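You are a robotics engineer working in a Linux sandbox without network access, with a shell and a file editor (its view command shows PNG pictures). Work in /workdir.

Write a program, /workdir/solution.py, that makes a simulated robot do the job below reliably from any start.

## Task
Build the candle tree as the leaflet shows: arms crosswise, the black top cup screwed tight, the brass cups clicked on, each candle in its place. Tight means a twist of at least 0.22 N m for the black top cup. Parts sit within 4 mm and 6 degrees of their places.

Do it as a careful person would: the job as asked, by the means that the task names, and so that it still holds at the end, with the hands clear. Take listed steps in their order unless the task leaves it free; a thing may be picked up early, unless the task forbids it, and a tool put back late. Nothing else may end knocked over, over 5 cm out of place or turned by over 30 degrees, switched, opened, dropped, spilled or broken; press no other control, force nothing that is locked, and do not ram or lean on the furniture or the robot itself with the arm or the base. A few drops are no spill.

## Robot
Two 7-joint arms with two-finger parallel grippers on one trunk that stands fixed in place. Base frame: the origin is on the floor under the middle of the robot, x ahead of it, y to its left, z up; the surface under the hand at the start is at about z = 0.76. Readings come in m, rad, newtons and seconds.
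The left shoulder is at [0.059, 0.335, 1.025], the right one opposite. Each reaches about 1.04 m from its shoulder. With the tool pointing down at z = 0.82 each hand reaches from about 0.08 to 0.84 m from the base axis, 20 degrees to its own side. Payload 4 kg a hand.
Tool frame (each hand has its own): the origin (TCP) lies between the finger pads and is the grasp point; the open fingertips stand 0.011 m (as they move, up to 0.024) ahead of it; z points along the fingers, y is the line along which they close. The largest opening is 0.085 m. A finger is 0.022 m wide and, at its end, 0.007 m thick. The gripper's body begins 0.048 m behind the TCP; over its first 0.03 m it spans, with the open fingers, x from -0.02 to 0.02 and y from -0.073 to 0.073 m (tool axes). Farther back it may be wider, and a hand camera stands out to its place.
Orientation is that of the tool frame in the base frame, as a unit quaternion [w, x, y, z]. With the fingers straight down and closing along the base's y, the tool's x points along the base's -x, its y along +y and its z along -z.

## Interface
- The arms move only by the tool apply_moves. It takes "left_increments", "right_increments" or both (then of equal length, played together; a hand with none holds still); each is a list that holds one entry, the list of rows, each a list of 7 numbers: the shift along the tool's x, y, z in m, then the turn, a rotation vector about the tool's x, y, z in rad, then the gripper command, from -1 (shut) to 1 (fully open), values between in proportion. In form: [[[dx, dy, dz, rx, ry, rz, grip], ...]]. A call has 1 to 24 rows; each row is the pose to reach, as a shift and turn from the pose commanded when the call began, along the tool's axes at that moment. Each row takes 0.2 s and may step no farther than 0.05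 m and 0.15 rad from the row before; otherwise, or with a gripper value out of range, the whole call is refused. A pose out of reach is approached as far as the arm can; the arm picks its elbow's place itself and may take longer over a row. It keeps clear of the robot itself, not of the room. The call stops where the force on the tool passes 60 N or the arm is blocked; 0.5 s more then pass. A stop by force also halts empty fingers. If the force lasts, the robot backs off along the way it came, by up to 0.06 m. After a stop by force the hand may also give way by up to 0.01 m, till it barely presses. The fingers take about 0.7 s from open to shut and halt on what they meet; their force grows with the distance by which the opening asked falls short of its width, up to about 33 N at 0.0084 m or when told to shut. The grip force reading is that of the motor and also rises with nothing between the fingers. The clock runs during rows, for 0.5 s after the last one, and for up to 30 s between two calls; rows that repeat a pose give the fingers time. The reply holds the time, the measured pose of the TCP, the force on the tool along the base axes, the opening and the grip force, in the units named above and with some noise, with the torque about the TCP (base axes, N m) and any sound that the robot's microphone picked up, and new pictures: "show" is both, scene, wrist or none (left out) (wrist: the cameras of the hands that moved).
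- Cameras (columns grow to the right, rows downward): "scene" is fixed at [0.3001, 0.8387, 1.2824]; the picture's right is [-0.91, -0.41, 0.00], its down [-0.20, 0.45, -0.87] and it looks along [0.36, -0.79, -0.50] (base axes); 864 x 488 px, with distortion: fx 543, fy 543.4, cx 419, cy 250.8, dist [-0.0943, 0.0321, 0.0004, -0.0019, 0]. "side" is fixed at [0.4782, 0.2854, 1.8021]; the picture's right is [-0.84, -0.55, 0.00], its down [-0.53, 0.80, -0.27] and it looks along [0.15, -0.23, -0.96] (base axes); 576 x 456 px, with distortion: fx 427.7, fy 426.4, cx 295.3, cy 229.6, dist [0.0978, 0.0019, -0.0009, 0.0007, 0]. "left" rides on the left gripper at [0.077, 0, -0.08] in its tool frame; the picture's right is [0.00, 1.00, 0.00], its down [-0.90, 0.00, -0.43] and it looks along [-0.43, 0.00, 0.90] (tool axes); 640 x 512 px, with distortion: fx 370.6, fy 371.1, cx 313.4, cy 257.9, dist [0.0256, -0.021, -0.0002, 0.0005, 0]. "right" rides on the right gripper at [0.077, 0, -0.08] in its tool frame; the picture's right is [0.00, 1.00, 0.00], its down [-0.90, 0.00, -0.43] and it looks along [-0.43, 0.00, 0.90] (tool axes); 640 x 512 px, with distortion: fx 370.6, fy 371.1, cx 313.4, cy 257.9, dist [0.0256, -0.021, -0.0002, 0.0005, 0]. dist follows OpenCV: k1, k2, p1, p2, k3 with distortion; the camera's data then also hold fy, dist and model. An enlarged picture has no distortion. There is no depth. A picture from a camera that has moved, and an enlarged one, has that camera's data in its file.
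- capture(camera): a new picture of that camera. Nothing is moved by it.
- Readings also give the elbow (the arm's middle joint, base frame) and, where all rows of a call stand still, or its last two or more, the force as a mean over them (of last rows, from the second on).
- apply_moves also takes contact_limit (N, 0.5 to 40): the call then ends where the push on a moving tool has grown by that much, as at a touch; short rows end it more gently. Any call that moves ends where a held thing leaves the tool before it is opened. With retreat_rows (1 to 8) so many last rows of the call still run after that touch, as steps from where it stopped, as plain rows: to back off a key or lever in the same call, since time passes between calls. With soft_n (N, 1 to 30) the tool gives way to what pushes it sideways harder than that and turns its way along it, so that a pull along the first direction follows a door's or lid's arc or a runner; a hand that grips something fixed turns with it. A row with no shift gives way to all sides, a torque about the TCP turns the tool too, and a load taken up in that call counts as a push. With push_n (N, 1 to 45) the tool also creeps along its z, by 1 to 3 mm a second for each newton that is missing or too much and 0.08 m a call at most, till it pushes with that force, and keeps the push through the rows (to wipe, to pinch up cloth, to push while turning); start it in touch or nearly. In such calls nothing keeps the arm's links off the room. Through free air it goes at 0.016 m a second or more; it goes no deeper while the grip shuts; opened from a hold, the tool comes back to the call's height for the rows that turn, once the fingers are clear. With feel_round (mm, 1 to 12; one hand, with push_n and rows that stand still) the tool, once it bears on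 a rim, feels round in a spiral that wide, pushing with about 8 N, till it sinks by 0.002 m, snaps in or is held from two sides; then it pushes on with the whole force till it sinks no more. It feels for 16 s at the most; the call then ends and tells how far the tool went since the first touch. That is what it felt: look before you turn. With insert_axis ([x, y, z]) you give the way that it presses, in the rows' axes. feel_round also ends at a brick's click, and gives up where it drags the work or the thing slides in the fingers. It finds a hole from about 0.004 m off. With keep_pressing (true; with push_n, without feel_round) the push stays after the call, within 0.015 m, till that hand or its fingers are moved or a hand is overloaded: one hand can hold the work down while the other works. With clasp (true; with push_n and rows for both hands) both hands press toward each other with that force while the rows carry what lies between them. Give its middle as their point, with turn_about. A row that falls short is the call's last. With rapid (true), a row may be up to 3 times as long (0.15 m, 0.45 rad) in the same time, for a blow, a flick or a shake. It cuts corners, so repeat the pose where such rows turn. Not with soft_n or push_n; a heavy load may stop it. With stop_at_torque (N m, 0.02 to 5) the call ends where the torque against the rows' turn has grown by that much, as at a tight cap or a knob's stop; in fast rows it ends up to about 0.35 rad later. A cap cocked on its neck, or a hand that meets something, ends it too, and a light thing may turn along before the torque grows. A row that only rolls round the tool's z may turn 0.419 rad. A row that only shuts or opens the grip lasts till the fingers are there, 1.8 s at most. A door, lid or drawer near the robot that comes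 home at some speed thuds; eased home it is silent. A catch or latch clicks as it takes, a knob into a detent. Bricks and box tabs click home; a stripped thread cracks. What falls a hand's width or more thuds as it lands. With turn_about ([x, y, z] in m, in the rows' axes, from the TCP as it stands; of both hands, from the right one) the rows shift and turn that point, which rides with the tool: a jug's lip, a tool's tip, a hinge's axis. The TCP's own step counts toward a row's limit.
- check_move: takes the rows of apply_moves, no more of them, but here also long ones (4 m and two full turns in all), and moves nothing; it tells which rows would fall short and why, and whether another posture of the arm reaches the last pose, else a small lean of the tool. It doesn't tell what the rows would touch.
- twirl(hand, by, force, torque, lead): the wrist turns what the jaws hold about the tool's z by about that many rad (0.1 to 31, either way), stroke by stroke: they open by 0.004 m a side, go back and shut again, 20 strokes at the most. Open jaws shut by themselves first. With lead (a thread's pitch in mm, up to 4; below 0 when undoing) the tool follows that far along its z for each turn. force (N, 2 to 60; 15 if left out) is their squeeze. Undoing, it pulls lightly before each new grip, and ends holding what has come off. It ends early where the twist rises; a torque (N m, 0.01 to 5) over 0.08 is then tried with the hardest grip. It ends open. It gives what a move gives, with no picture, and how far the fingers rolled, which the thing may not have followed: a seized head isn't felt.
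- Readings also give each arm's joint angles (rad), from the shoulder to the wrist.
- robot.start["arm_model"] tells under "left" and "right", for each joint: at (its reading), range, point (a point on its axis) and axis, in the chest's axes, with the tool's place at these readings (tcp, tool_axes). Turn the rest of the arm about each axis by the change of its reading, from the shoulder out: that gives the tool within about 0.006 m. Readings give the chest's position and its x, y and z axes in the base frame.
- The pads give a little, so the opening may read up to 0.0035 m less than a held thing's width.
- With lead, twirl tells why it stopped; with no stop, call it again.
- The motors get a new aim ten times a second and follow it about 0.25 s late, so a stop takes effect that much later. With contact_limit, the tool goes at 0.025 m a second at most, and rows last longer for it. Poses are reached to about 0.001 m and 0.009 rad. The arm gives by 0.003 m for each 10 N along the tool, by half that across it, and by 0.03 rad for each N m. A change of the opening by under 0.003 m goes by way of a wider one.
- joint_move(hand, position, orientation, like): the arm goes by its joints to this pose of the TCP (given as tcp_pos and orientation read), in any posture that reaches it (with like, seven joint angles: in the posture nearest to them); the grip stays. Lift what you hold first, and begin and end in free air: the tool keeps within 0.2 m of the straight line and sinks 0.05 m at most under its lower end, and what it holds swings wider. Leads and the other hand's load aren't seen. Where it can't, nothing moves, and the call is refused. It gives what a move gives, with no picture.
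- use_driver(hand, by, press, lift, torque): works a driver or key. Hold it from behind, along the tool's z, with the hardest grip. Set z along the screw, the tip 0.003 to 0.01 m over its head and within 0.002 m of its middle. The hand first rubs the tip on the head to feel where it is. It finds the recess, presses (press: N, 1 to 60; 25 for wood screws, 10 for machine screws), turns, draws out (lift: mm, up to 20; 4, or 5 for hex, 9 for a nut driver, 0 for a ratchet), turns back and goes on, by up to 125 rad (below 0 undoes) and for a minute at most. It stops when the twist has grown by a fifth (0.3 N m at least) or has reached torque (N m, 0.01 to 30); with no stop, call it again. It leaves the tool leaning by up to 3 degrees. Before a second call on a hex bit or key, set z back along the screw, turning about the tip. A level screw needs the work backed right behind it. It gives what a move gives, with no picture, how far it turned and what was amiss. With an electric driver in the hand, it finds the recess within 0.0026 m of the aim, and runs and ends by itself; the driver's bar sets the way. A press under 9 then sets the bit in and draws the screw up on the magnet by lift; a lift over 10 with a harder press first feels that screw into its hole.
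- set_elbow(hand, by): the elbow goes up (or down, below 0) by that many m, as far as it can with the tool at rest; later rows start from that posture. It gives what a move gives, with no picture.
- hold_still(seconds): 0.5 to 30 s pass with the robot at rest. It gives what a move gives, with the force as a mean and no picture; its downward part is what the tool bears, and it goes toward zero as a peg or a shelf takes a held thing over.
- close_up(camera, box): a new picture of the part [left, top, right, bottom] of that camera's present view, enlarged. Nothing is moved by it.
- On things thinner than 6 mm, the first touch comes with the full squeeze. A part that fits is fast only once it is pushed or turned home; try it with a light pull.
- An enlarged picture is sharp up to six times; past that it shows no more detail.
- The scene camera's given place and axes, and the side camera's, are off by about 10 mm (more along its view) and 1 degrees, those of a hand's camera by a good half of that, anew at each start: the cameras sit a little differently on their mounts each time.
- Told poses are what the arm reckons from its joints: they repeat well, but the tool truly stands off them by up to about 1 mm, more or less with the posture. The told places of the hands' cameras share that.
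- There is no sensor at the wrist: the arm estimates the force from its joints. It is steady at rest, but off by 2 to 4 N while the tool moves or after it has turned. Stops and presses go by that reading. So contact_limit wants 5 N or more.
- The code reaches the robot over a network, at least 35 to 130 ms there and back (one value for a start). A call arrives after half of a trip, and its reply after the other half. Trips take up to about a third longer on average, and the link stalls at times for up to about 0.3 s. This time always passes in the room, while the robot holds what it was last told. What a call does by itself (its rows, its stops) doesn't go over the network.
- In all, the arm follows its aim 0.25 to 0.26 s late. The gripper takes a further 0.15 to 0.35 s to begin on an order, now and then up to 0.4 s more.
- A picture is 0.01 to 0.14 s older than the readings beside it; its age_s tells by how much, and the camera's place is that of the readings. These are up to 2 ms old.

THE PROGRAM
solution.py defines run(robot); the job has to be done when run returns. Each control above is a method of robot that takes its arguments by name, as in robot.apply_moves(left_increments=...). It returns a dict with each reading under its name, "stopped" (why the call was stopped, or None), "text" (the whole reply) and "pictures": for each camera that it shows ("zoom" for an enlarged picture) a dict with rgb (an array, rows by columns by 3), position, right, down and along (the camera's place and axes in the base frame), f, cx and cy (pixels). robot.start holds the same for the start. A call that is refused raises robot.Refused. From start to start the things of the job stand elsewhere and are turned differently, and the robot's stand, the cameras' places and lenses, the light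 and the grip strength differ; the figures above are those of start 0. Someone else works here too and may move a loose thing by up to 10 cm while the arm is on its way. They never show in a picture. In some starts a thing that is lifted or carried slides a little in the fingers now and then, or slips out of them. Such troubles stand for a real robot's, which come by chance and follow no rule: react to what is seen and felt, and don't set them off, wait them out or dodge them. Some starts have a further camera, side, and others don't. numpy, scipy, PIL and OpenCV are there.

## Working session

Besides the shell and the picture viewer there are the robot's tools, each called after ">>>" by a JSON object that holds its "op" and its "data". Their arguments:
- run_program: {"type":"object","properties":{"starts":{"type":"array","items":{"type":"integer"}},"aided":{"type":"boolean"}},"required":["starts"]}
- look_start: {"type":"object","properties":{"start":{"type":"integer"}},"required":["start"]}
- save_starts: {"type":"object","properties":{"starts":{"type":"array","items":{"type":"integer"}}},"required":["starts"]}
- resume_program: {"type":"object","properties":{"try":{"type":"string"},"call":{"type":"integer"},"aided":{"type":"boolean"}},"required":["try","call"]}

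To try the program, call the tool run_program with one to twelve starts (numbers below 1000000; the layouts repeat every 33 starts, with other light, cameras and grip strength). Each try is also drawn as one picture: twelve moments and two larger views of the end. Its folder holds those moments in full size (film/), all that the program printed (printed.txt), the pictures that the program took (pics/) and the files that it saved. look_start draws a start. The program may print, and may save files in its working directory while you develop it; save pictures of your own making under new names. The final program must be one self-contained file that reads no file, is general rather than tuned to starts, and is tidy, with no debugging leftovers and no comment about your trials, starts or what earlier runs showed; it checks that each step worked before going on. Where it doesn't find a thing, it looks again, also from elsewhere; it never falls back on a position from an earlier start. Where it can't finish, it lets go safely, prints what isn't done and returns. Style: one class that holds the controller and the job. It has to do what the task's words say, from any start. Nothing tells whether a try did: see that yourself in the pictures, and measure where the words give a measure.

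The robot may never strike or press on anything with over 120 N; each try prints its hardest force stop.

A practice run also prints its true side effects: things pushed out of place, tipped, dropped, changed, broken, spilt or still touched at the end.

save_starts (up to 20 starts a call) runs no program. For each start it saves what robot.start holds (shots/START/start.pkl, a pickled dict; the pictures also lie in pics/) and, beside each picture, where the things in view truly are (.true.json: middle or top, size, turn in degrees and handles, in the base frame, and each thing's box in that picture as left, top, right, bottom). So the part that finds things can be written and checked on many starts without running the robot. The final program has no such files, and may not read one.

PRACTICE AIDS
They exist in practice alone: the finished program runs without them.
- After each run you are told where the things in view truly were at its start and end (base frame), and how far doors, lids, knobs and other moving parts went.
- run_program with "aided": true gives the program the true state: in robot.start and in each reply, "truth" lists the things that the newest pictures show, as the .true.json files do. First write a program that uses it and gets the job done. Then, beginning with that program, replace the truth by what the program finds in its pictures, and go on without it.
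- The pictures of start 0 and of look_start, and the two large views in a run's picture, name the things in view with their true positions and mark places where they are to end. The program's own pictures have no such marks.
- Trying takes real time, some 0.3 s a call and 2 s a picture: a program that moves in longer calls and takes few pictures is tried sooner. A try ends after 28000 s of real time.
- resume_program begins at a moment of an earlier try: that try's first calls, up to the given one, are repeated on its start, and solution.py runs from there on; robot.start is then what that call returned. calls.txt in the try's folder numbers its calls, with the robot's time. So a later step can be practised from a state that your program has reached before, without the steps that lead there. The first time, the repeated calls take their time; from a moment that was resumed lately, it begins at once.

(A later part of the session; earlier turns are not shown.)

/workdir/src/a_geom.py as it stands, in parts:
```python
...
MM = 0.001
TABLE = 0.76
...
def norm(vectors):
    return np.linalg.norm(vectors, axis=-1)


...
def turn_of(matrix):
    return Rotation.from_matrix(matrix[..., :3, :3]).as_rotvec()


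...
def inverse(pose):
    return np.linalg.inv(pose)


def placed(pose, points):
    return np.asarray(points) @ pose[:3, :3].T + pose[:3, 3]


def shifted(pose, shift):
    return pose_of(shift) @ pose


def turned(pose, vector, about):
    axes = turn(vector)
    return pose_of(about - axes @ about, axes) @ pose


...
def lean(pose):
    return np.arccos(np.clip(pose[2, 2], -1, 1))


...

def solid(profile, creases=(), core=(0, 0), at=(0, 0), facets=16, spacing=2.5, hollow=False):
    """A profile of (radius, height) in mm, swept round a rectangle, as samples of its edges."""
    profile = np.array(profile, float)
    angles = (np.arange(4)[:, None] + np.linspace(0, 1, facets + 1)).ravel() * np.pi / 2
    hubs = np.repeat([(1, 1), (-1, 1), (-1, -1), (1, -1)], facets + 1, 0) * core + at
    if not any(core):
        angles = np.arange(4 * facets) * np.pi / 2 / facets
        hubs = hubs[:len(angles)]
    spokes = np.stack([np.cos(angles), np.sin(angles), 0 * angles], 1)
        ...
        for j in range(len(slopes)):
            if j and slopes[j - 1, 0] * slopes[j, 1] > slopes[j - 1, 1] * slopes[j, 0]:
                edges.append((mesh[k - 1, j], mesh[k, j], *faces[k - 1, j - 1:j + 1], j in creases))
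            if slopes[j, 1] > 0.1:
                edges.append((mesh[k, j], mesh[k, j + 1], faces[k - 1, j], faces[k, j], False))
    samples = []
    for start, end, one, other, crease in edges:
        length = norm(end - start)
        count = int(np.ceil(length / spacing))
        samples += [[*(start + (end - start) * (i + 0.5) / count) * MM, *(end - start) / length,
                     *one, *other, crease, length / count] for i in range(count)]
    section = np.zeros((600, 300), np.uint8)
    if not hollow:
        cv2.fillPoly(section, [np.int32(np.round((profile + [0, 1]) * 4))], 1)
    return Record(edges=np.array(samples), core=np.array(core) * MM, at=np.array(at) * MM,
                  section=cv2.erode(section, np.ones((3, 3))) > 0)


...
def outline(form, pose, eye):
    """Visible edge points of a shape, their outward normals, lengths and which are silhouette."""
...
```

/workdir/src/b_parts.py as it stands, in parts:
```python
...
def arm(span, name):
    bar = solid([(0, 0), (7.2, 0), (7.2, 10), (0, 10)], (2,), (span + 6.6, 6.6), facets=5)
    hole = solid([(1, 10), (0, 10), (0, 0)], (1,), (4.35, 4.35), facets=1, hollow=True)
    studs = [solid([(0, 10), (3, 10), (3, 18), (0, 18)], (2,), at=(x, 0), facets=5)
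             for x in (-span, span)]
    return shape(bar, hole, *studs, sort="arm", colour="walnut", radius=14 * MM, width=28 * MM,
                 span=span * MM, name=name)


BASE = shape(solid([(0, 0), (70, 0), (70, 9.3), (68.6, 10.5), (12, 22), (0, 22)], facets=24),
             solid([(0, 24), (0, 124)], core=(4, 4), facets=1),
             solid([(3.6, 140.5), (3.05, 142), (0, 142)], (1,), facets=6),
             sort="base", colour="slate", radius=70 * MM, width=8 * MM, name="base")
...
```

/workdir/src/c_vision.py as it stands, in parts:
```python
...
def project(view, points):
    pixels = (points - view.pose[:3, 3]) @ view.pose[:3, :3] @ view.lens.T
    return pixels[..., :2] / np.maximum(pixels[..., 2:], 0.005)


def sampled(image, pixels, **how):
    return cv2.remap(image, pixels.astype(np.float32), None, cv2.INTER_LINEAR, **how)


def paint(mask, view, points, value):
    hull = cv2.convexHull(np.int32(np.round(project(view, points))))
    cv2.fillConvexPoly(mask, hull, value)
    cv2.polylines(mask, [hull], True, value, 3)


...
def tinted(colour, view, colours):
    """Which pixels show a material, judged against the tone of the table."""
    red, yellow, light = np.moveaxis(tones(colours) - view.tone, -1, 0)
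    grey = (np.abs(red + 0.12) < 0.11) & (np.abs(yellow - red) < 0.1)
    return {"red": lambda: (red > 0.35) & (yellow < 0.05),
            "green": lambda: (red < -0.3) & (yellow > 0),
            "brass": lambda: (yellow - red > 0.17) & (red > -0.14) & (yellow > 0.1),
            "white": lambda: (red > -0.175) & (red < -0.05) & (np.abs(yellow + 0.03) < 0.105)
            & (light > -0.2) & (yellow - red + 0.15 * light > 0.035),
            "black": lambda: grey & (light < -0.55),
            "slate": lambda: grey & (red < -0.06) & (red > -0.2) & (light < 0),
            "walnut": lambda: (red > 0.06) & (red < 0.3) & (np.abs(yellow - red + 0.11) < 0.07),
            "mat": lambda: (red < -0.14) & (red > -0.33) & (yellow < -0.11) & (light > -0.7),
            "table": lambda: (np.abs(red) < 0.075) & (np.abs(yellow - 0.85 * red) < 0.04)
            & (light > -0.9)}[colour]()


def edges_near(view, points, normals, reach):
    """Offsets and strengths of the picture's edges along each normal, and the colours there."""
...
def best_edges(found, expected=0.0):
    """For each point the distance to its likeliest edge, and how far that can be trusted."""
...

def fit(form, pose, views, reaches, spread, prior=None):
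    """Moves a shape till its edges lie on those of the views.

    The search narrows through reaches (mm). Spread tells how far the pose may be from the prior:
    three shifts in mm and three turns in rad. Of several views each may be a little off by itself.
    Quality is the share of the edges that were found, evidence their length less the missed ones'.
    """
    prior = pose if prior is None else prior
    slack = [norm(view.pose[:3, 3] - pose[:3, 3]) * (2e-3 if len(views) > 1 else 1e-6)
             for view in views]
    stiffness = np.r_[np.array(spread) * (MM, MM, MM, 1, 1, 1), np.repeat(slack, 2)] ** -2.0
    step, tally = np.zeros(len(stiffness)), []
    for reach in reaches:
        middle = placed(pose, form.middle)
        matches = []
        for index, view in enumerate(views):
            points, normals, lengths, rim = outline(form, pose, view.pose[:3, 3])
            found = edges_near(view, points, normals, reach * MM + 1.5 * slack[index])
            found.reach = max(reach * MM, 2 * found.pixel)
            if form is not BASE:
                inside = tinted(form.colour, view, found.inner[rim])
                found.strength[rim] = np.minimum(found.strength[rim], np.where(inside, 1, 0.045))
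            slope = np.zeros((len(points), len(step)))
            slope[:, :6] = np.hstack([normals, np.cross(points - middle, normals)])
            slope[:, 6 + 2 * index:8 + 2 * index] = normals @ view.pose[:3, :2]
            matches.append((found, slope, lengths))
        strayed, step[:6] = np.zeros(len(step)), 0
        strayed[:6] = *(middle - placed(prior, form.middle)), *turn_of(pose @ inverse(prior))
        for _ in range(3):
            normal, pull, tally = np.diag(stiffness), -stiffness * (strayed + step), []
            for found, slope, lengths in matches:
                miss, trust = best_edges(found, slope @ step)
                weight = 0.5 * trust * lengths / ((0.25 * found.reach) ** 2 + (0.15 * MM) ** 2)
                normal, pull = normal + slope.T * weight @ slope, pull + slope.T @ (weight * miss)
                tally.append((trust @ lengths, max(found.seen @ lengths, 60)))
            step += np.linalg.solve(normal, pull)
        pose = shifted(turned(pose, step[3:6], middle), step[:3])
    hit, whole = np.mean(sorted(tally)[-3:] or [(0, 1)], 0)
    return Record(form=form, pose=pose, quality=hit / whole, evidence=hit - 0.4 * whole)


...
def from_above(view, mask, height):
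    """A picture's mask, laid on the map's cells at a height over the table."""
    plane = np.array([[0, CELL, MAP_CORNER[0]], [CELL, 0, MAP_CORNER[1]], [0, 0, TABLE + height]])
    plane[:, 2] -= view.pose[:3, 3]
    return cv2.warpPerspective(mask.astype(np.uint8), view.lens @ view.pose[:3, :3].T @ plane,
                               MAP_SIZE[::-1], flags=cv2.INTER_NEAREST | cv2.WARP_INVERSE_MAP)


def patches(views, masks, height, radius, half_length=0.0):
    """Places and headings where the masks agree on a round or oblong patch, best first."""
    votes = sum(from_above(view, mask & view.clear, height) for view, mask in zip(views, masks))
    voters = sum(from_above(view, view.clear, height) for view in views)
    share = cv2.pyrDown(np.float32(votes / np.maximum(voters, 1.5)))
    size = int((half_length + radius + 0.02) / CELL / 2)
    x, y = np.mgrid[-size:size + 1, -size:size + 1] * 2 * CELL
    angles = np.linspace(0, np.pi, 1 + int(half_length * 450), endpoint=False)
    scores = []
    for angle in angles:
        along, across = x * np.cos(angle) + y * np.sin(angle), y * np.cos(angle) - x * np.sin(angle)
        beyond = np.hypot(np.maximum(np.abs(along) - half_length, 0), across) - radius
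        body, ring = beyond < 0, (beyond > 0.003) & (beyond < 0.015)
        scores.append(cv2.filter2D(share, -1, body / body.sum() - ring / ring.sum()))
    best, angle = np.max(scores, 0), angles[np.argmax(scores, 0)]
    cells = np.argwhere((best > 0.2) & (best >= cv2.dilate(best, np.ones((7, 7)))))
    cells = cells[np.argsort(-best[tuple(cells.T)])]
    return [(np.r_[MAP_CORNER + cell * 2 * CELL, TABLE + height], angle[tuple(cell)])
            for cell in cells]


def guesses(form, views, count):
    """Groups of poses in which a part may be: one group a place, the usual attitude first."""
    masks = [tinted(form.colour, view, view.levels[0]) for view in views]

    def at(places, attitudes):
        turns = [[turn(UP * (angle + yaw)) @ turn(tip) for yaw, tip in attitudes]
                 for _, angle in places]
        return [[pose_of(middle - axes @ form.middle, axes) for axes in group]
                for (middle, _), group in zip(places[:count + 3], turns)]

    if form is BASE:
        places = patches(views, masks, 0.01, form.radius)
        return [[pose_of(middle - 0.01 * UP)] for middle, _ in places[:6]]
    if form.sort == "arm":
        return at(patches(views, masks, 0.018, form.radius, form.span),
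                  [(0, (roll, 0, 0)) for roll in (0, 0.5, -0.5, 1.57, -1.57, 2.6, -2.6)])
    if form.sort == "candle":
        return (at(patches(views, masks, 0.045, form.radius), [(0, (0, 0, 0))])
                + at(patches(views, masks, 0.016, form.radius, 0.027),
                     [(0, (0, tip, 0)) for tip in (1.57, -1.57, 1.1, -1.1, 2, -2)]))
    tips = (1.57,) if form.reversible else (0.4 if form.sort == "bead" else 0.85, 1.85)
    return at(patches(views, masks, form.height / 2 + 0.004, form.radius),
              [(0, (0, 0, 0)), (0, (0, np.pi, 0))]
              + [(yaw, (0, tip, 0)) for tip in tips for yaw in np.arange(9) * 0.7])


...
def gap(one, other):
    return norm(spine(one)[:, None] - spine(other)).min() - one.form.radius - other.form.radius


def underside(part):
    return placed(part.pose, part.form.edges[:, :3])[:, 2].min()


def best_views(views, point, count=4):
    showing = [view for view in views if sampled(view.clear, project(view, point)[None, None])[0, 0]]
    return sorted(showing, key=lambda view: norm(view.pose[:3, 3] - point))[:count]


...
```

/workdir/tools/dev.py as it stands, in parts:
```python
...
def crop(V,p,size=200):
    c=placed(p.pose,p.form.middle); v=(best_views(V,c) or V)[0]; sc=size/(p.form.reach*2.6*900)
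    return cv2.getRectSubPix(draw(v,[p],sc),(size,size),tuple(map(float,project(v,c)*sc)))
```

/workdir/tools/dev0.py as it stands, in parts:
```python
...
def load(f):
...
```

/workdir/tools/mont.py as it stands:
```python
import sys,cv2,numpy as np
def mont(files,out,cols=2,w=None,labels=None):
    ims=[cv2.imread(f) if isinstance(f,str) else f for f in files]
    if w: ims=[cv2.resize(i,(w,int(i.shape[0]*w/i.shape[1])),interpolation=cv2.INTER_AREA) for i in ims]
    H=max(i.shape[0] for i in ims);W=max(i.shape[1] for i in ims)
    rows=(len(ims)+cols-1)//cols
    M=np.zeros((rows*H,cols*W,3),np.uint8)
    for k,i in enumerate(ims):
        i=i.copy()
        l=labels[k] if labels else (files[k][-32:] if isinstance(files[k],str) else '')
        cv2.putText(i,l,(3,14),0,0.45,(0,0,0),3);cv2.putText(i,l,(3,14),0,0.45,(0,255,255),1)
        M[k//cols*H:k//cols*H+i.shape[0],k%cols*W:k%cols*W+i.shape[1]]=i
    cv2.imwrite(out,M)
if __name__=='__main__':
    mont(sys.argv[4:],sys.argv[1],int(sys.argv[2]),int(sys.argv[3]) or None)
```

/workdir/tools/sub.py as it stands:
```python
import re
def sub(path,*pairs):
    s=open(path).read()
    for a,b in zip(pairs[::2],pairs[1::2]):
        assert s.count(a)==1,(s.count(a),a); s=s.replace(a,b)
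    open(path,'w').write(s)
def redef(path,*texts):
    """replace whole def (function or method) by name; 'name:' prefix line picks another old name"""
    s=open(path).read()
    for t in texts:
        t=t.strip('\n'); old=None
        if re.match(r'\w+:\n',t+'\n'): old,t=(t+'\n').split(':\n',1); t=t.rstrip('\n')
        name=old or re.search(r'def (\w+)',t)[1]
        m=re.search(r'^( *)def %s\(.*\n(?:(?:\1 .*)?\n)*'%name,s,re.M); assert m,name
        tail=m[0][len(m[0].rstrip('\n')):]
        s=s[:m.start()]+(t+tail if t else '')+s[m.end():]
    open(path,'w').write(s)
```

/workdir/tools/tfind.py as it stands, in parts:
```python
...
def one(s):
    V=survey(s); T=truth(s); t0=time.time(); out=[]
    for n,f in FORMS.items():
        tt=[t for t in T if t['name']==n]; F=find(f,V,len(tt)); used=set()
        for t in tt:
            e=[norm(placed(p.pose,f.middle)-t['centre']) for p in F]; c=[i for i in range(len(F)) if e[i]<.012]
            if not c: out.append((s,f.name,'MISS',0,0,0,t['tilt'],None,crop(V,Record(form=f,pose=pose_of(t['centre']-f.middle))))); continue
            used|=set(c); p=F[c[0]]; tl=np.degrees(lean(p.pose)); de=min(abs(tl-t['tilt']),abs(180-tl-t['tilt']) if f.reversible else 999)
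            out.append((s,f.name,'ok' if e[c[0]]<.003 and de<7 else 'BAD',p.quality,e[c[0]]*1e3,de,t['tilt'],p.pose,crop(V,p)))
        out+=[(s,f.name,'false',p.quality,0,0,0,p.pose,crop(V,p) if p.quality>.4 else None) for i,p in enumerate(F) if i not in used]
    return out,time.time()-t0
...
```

View /workdir/v/a.png

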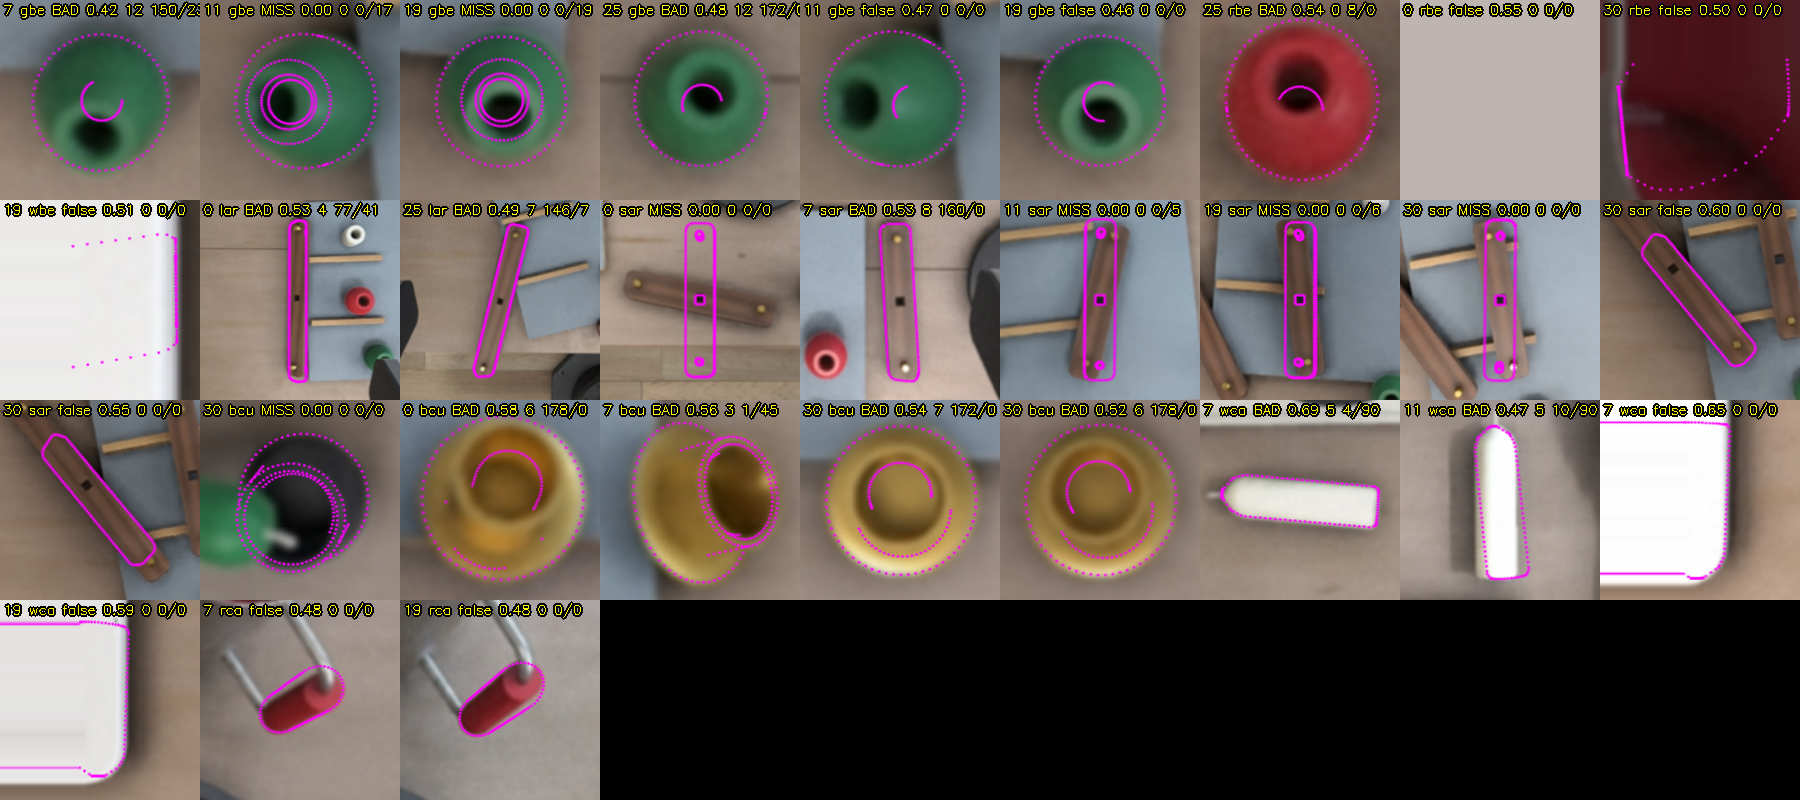

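View /workdir/v/b.png

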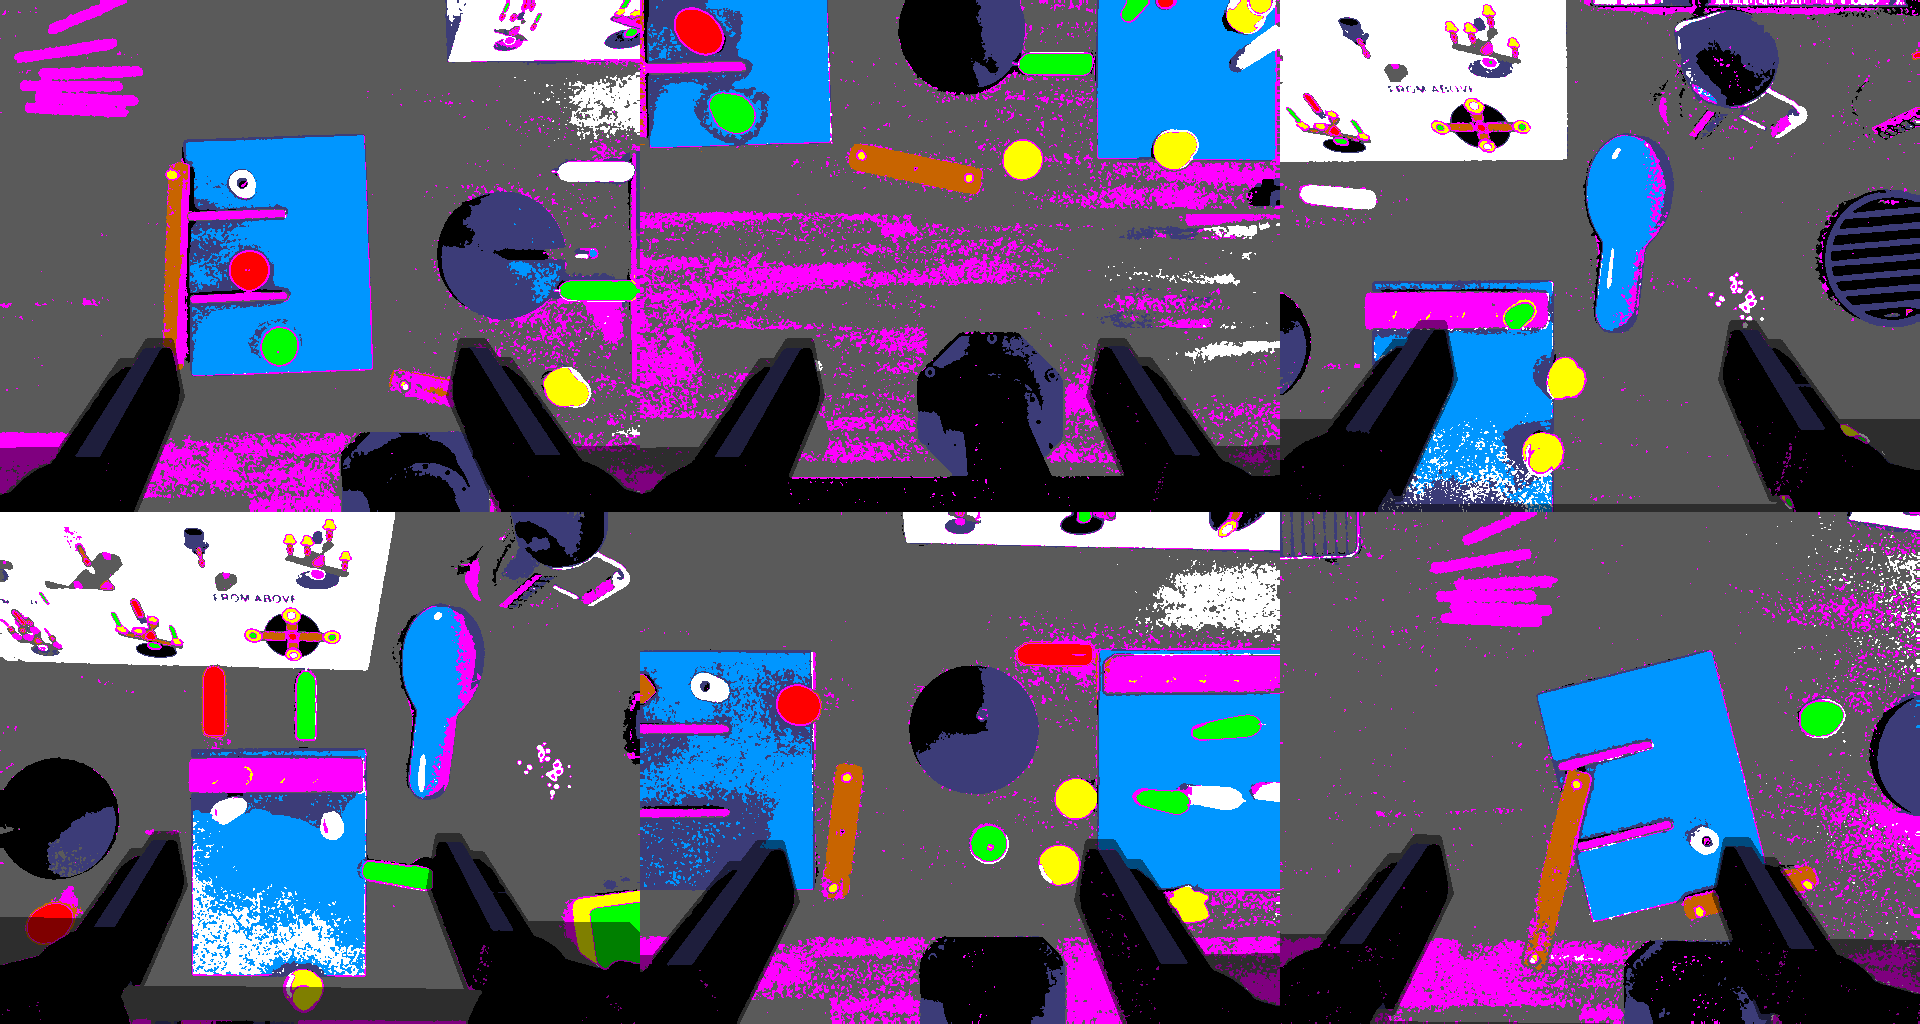

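```bash
cd /workdir && python3 - <<'E'
import pickle,numpy as np
for r in pickle.load(open('found.pkl','rb')):
    if r[2] in('MISS','BAD') or r[3]>.5 and r[2]=='false': print(r[0],r[1],r[2],np.round(r[3:7],2), None if r[7] is None else r[7][:3,2:].T.round(3).ravel())
E
```

```text
0 green bead BAD [0.6  5.52 0.28 0.  ] [-0.005 -0.001  1.     0.613  0.356  0.764]
0 red bead BAD [0.59 6.98 1.77 0.  ] [0.031 0.003 1.    0.694 0.388 0.762]
0 white bead BAD [0.7  3.29 0.06 0.  ] [-0.001  0.    -1.     0.785  0.394  0.793]
0 long arm BAD [ 0.42  7.7  41.99 41.  ] [-0.028 -0.992  0.122  0.694  0.48   0.782]
0 short arm MISS [0 0 0 0] None
0 short arm false [0.59 0.   0.   0.  ] [-0.036 -0.888 -0.458  0.681  0.477  0.779]
0 short arm false [0.5 0.  0.  0. ] [0.022 0.658 0.753 0.71  0.467 0.766]
0 green candle BAD [8.20e-01 3.91e+00 5.00e-02 9.00e+01] [-0.001  1.    -0.001  0.672 -0.03   0.767]
7 green bead BAD [ 0.25  5.11  9.31 23.  ] [ 0.234 -0.033  0.972  0.404  0.361  0.763]
7 red bead BAD [ 0.51  3.53 79.67  0.  ] [-0.952  0.247 -0.179  0.563  0.303  0.787]
7 short arm BAD [  0.44   1.53 117.97   0.  ] [-0.054  0.882 -0.469  0.589  0.228  0.774]
7 brass cup BAD [ 0.62  3.16  0.19 45.  ] [-0.039 -0.708  0.705  0.57  -0.24   0.766]
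7 green candle BAD [0.48 3.07 1.08 0.  ] [ 0.014  0.013  1.     0.644 -0.21   0.771]
7 white candle false [0.58 0.   0.   0.  ] [ 0.995  0.073 -0.073  0.531  0.85   0.782]
11 green bead BAD [ 0.54  4.26  0.54 17.  ] [-0.052  0.297  0.953  0.445  0.409  0.762]
11 red bead BAD [ 0.52  2.15 88.04  0.  ] [-0.989  0.146  0.034  0.463  0.149  0.776]
11 short arm MISS [0 0 0 5] None
11 short arm false [0.54 0.   0.   0.  ] [ 0.234  0.412 -0.881  0.618  0.418  0.778]
11 short arm false [0.51 0.   0.   0.  ] [ 0.228  0.406 -0.885  0.603  0.424  0.777]
11 white candle BAD [ 0.55  7.56  0.43 90.  ] [ 1.     0.004 -0.008  0.689 -0.329  0.777]
19 green bead BAD [ 0.34  6.27 13.2  19.  ] [-0.096  0.032  0.995  0.46   0.311  0.759]
19 red bead BAD [ 0.56  1.87  8.02 90.  ] [ 0.99  -0.018  0.14   0.511  0.253  0.775]
19 short arm MISS [0 0 0 6] None
19 white candle false [0.58 0.   0.   0.  ] [ 0.996 -0.035  0.076  0.581  0.857  0.772]
19 white candle false [0.56 0.   0.   0.  ] [-0.996 -0.058  0.064  0.627  0.853  0.778]
25 green bead BAD [0.53 3.48 0.92 0.  ] [-0.016  0.004  1.     0.76   0.069  0.757]
25 red bead MISS [0 0 0 0] None
25 short arm false [0.56 0.   0.   0.  ] [ 0.136  0.393 -0.91   0.626  0.346  0.778]
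25 white candle false [0.6 0.  0.  0. ] [ 0.109  0.993  0.041  0.967 -0.111  0.774]
25 white candle false [0.56 0.   0.   0.  ] [-0.163 -0.986  0.012  0.973 -0.055  0.778]
30 green bead BAD [0.67 4.12 0.14 0.  ] [ 0.002 -0.     1.     0.474  0.289  0.765]
30 red bead MISS [0 0 0 0] None
30 short arm MISS [0 0 0 0] None
30 short arm false [0.59 0.   0.   0.  ] [0.11  0.022 0.994 0.557 0.4   0.776]
30 short arm false [0.55 0.   0.   0.  ] [0.106 0.015 0.994 0.613 0.448 0.771]
30 short arm false [0.53 0.   0.   0.  ] [0.112 0.019 0.994 0.578 0.418 0.775]
30 short arm false [0.52 0.   0.   0.  ] [0.109 0.015 0.994 0.592 0.429 0.774]
30 black top cup MISS [0 0 0 0] None
30 green candle MISS [ 0  0  0 90] None
```

```bash
cd /workdir/tools && python3 - <<'E'
from sub import *
f='../src/c_vision.py'
redef(f,'''
def fit(form, pose, views, reaches, spread, prior=None):
    """Moves a shape till its edges lie on those of the views.

    The search narrows through reaches (mm). Spread tells how far the pose may be from the prior:
    three shifts in mm and three turns in rad. Blur may swell the outline, and of several views each
    may be a little off by itself. Quality is the share of the silhouette that was found; evidence
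    also counts the creases, and ranks different attitudes at one place.
    """
    prior = pose if prior is None else prior
    far = np.array([norm(view.pose[:3, 3] - pose[:3, 3]) for view in views])
    slack = far * (1.5e-3 if len(views) > 1 else 1e-6)
    swell = 0.3 * np.mean(far / [view.lens[0, 0] for view in views])
    stiffness = np.r_[np.array(spread) * (MM, MM, MM, 1, 1, 1), swell, np.repeat(slack, 2)] ** -2.0
    step = np.zeros(len(stiffness))
    for reach in reaches:
        middle = placed(pose, form.middle)
        matches = []
        for index, view in enumerate(views):
            points, normals, lengths, rim = outline(form, pose, view.pose[:3, 3])
            found = edges_near(view, points, normals, reach * MM + 1.5 * slack[index])
            found.reach = max(reach * MM, 2 * found.pixel)
            if form is not BASE:
                inside = tinted(form.colour, view, found.inner[rim])
                found.strength[rim] *= np.where(inside, 1, 0.5)
            slope = np.zeros((len(points), len(step)))
            slope[:, :7] = np.c_[normals, np.cross(points - middle, normals), rim]
            slope[:, 7 + 2 * index:9 + 2 * index] = normals @ view.pose[:3, :2]
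            matches.append((found, slope, lengths * found.seen, rim))
        strayed, step[:6] = np.zeros(len(step)), 0
        strayed[:6] = *(middle - placed(prior, form.middle)), *turn_of(pose @ inverse(prior))
        for _ in range(3):
            normal, pull, tally = np.diag(stiffness), -stiffness * (strayed + step), []
            for found, slope, lengths, rim in matches:
                miss, trust = best_edges(found, slope @ step)
                weight = 0.5 * trust * lengths / ((0.25 * found.reach) ** 2 + (0.15 * MM) ** 2)
                normal, pull = normal + slope.T * weight @ slope, pull + slope.T @ (weight * miss)
                tally.append((trust[rim] @ lengths[rim] / max(lengths[rim].sum(), 40),
                              (trust - np.where(rim, 0.5, 0.2)) @ lengths))
            step += np.linalg.solve(normal, pull)
        pose = shifted(turned(pose, step[3:6], middle), step[:3])
    quality, evidence = np.mean(sorted(tally)[-3:], 0)
    return Record(form=form, pose=pose, quality=quality, evidence=evidence)
''','''
def find(form, views, count, known):
    """Up to so many such parts that lie about apart from the known ones, best first."""
    masks = [np.uint8(tinted(form.colour, view, view.levels[0])) for view in views]
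    for view, mask in zip(views, masks):
        for part in known:
            for body in part.form.solids:
                paint(mask, view, placed(part.pose, body.edges[:, :3]), 0)
    spread = (8, 8, 0.5, 0.003, 0.003, 0.001) if form is BASE else (8, 8, 4, 0.3, 0.3, 0.3)
    found = []
    for group in guesses(form, views, masks, count + 3):
        near = best_views(views, placed(group[0], form.middle))
        if len(near) < 2:
            continue
        tries = [fit(form, group[0], near, (8, 5, 4, 3, 2, 2), spread)]
        tries[0].evidence += 10 * (lean(group[0]) < 1)
        if tries[0].quality < 0.85 or lean(group[0]) > 1:
            rough = [fit(form, pose, near, (8, 5, 3), spread) for pose in group[1:]]
            tries += [fit(form, each.pose, near, (4, 3, 2, 2), spread)
                      for each in sorted(rough, key=lambda each: -each.evidence)[:3]]
        tries = [each for each in tries if -8 * MM < underside(each) - TABLE < 32 * MM]
        found += sorted(tries, key=lambda each: -each.evidence)[:1]
    kept = []
    for part in sorted(found, key=lambda each: -each.quality):
        if all(gap(part, other) > -12 * MM for other in kept + known):
            kept.append(part)
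    return kept
''')
sub(f,'def guesses(form, views, count):','def guesses(form, views, masks, count):','''    masks = [tinted(form.colour, view, view.levels[0]) for view in views]

''','','places[:count + 3]','places[:count]','(red > 0.06) & (red < 0.3) & (np.abs(yellow - red + 0.11) < 0.07)','(red > 0.03) & (red < 0.3) & (np.abs(yellow - red + 0.11) < 0.065)')
sub('../src/a_geom.py','spacing=2.5, hollow=False):','weight=1, hollow=False):','length / spacing','length / 2.5','crease, length / count]','crease, weight * length / count]')
sub('../src/b_parts.py','facets=1, hollow=True','facets=1, weight=2, hollow=True','at=(x, 0), facets=5)','at=(x, 0), facets=5, weight=3)')
sub('tfind.py','F=find(f,V,len(tt)); used=set()','F=find(f,V,len(tt),K); K+=F[:len(tt)]; used=set()','out=[]\n','out=[]; K=[]\n','e[c[0]]<.003 and de<7','e[c[0]]<.005 and de<10')
E
cd ..; time python3 tools/tfind.py
```

```text
time 13.888568668654472
base           33 q [0.701 0.733 0.791] err [1.3 2.4] tilt [0.2 0.8] false 44 [0.481 0.417 0.339 0.185]
green bead     33 q [0.595 0.609 0.659] err [1.8 3. ] tilt [0.8 2.2] false 90 [0.458 0.435 0.429 0.425]
red bead       33 q [0.781 0.794 0.832] err [1.6 2.6] tilt [1.1 1.8] false 42 [0.417 0.383 0.373 0.349]
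white bead     33 q [0.774 0.811 0.872] err [1.7 2.8] tilt [0.4 4.4] false 99 [0.58  0.576 0.553 0.548]
long arm       30 q [0.456 0.468 0.54 ] err [1.4 4.7] tilt [1.1 6.5] false 32 [0.665 0.626 0.62  0.614]
short arm      27 q [0.48  0.552 0.597] err [1.4 2.7] tilt [1.6 5.5] false 6 [0.75  0.674 0.652 0.596]
black top cup  32 q [0.566 0.636 0.724] err [1.2 2.7] tilt [0.5 5.4] false 96 [0.584 0.579 0.524 0.519]
brass cup      132 q [0.476 0.546 0.611] err [1.6 3.7] tilt [1.6 7.8] false 38 [0.315 0.315 0.311 0.311]
green candle   65 q [0.551 0.625 0.77 ] err [1.4 3.1] tilt [0.3 2.6] false 124 [0.535 0.513 0.508 0.499]
white candle   64 q [0.638 0.757 0.844] err [1.4 2.9] tilt [0.2 0.7] false 207 [0.755 0.739 0.737 0.726]
red candle     33 q [0.605 0.748 0.822] err [1.5 2.9] tilt [0.2 0.9] false 9 [0.411 0.382 0.342 0.308]
13 wrong
real	4m9.397s
user	7m42.506s
sys	0m1.075s
```

View /workdir/v/a.png

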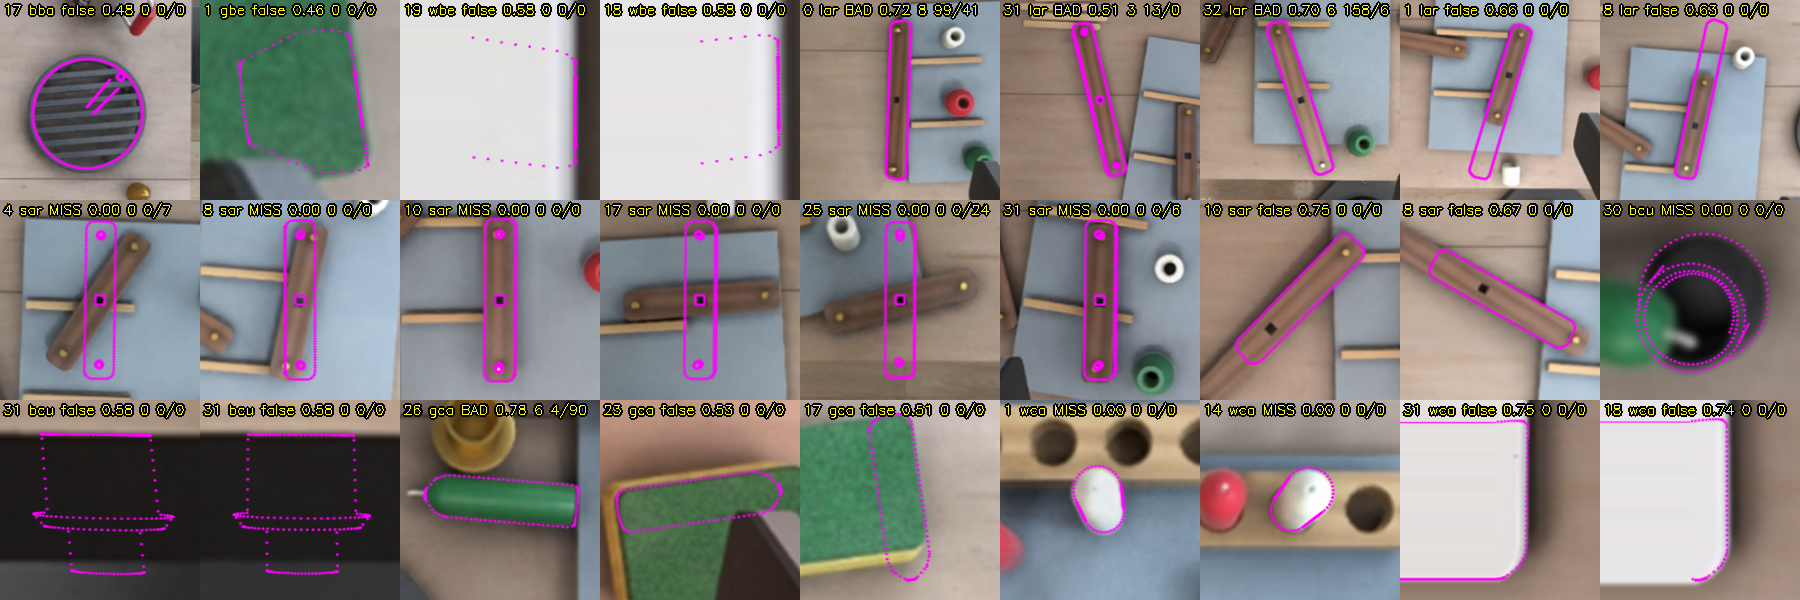

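```bash
cd /workdir/tools && python3 - <<'E'
from sub import *
f='../src/c_vision.py'
redef(f,'''
def best_views(views, part, count=4):
    """The nearest views that show nearly all of a part."""
    points = placed(part.pose, part.form.edges[None, ::25, :3])
    showing = [view for view in views if sampled(view.clear, project(view, points)).mean() > 0.85]
    return sorted(showing, key=lambda view: norm(view.pose[:3, 3] - part.pose[:3, 3]))[:count]


def cover(part, view):
    """How much more of a part's colour shows within its outline than right around it."""
    body = np.zeros_like(view.clear)
    paint(body, view, placed(part.pose, part.form.solids[0].edges[:, :3]), 1)
    ring = cv2.dilate(body, np.ones((9, 9))) > body
    return view.mask[cv2.erode(body, np.ones((5, 5))) > 0].mean() - view.mask[ring].mean()


def studs_show(part, views):
    tops = placed(part.pose, [(side * part.form.span, 0, part.form.height) for side in (1, -1)])
    window = np.mgrid[-9:10, -9:10].reshape(2, -1).T
    brass = [tinted("brass", view, sampled(view.levels[0], project(view, tops)[:, None] + window))
             for view in views]
    return (np.sum(brass, 2).mean(0) > 8).all()
''','''
def find(form, views, count, known):
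    """The parts of one form that lie about apart from the known ones, likeliest first."""
    for view in views:
        view.mask = np.uint8(tinted(form.colour, view, view.levels[0]))
        for part in known:
            for body in part.form.solids:
                paint(view.mask, view, placed(part.pose, body.edges[:, :3]), 0)
    spread = (8, 8, 0.5, 0.003, 0.003, 0.001) if form is BASE else (8, 8, 4, 0.3, 0.3, 0.3)
    found = []
    for usual, *others in guesses(form, views, count + 4):
        near = best_views(views, Record(form=form, pose=usual))
        if len(near) < 2:
            continue
        tries = [fit(form, usual, near, (8, 5, 4, 3, 2, 2), spread)]
        tries[0].evidence += 10 * (lean(usual) < 1)
        if form.sort == "arm" and studs_show(tries[0], near):
            others = [pose for pose in others if lean(pose) < 1]
        if tries[0].quality < 0.8 or lean(usual) > 1:
            rough = [fit(form, pose, near, (8, 5, 3), spread) for pose in others]
            tries += [fit(form, each.pose, near, (4, 3, 2, 2), spread)
                      for each in sorted(rough, key=lambda each: -each.evidence)[:3]]
        tries = [each for each in tries if -8 * MM < underside(each) - TABLE < 32 * MM]
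        for part in sorted(tries, key=lambda each: -each.evidence)[:1]:
            part.rank = part.quality * np.median([cover(part, view) for view in near])
            found.append(part)
    kept = []
    for part in sorted(found, key=lambda each: -each.rank):
        if all(gap(part, other) > -16 * MM for other in kept + known):
            kept.append(part)
    return kept
''')
sub(f,'def guesses(form, views, masks, count):','def guesses(form, views, count):','def patches(views, masks, height','def patches(views, height','from_above(view, mask & view.clear, height) for view, mask in zip(views, masks))','from_above(view, view.mask & view.clear, height) for view in views)','where the masks agree',"where the views' masks agree")
s=open(f).read().replace('patches(views, masks, ','patches(views, '); open(f,'w').write(s)
sub('dev.py','best_views(V,c)','best_views(V,p)')
s=open('tfind.py').read().replace('p.quality','p.rank').replace('>.4 ','>.15 ').replace('>.45','>.22'); open('tfind.py','w').write(s)
E
cd ..; time python3 tools/tfind.py
```

```text
time 13.142769488421353
base           33 q [0.555 0.644 0.717] err [1.3 2.4] tilt [0.2 0.8] false 31 [0.121 0.112 0.075 0.062]
green bead     33 q [0.517 0.53  0.574] err [1.7 3. ] tilt [0.9 2.2] false 124 [0.238 0.225 0.206 0.2  ]
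red bead       33 q [0.737 0.746 0.788] err [1.6 3.1] tilt [1.1 1.8] false 40 [0.151 0.132 0.129 0.125]
white bead     33 q [0.397 0.601 0.709] err [1.7 2.8] tilt [0.4 4.4] false 108 [0.318 0.309 0.287 0.286]
long arm       24 q [0.344 0.389 0.444] err [1.5 3.6] tilt [1.1 6.4] false 32 [0.308 0.296 0.286 0.282]
short arm      28 q [0.369 0.422 0.501] err [1.5 3.6] tilt [1.3 7.2] false 5 [0.591 0.524 0.517 0.505]
black top cup  32 q [0.413 0.501 0.624] err [1.3 2.9] tilt [0.5 5.4] false 100 [0.193 0.192 0.191 0.189]
brass cup      132 q [0.464 0.512 0.577] err [1.6 3.7] tilt [1.5 7.8] false 33 [0.186 0.179 0.174 0.159]
green candle   65 q [0.413 0.503 0.664] err [1.3 3.1] tilt [0.3 5.9] false 160 [0.269 0.263 0.259 0.25 ]
white candle   63 q [0.415 0.532 0.722] err [1.4 2.9] tilt [0.2 2.8] false 166 [0.478 0.414 0.285 0.284]
red candle     33 q [0.473 0.616 0.707] err [1.4 2.9] tilt [0.2 0.9] false 9 [0.225 0.161 0.108 0.089]
19 wrong
real	3m57.830s
user	7m17.525s
sys	0m1.037s
```

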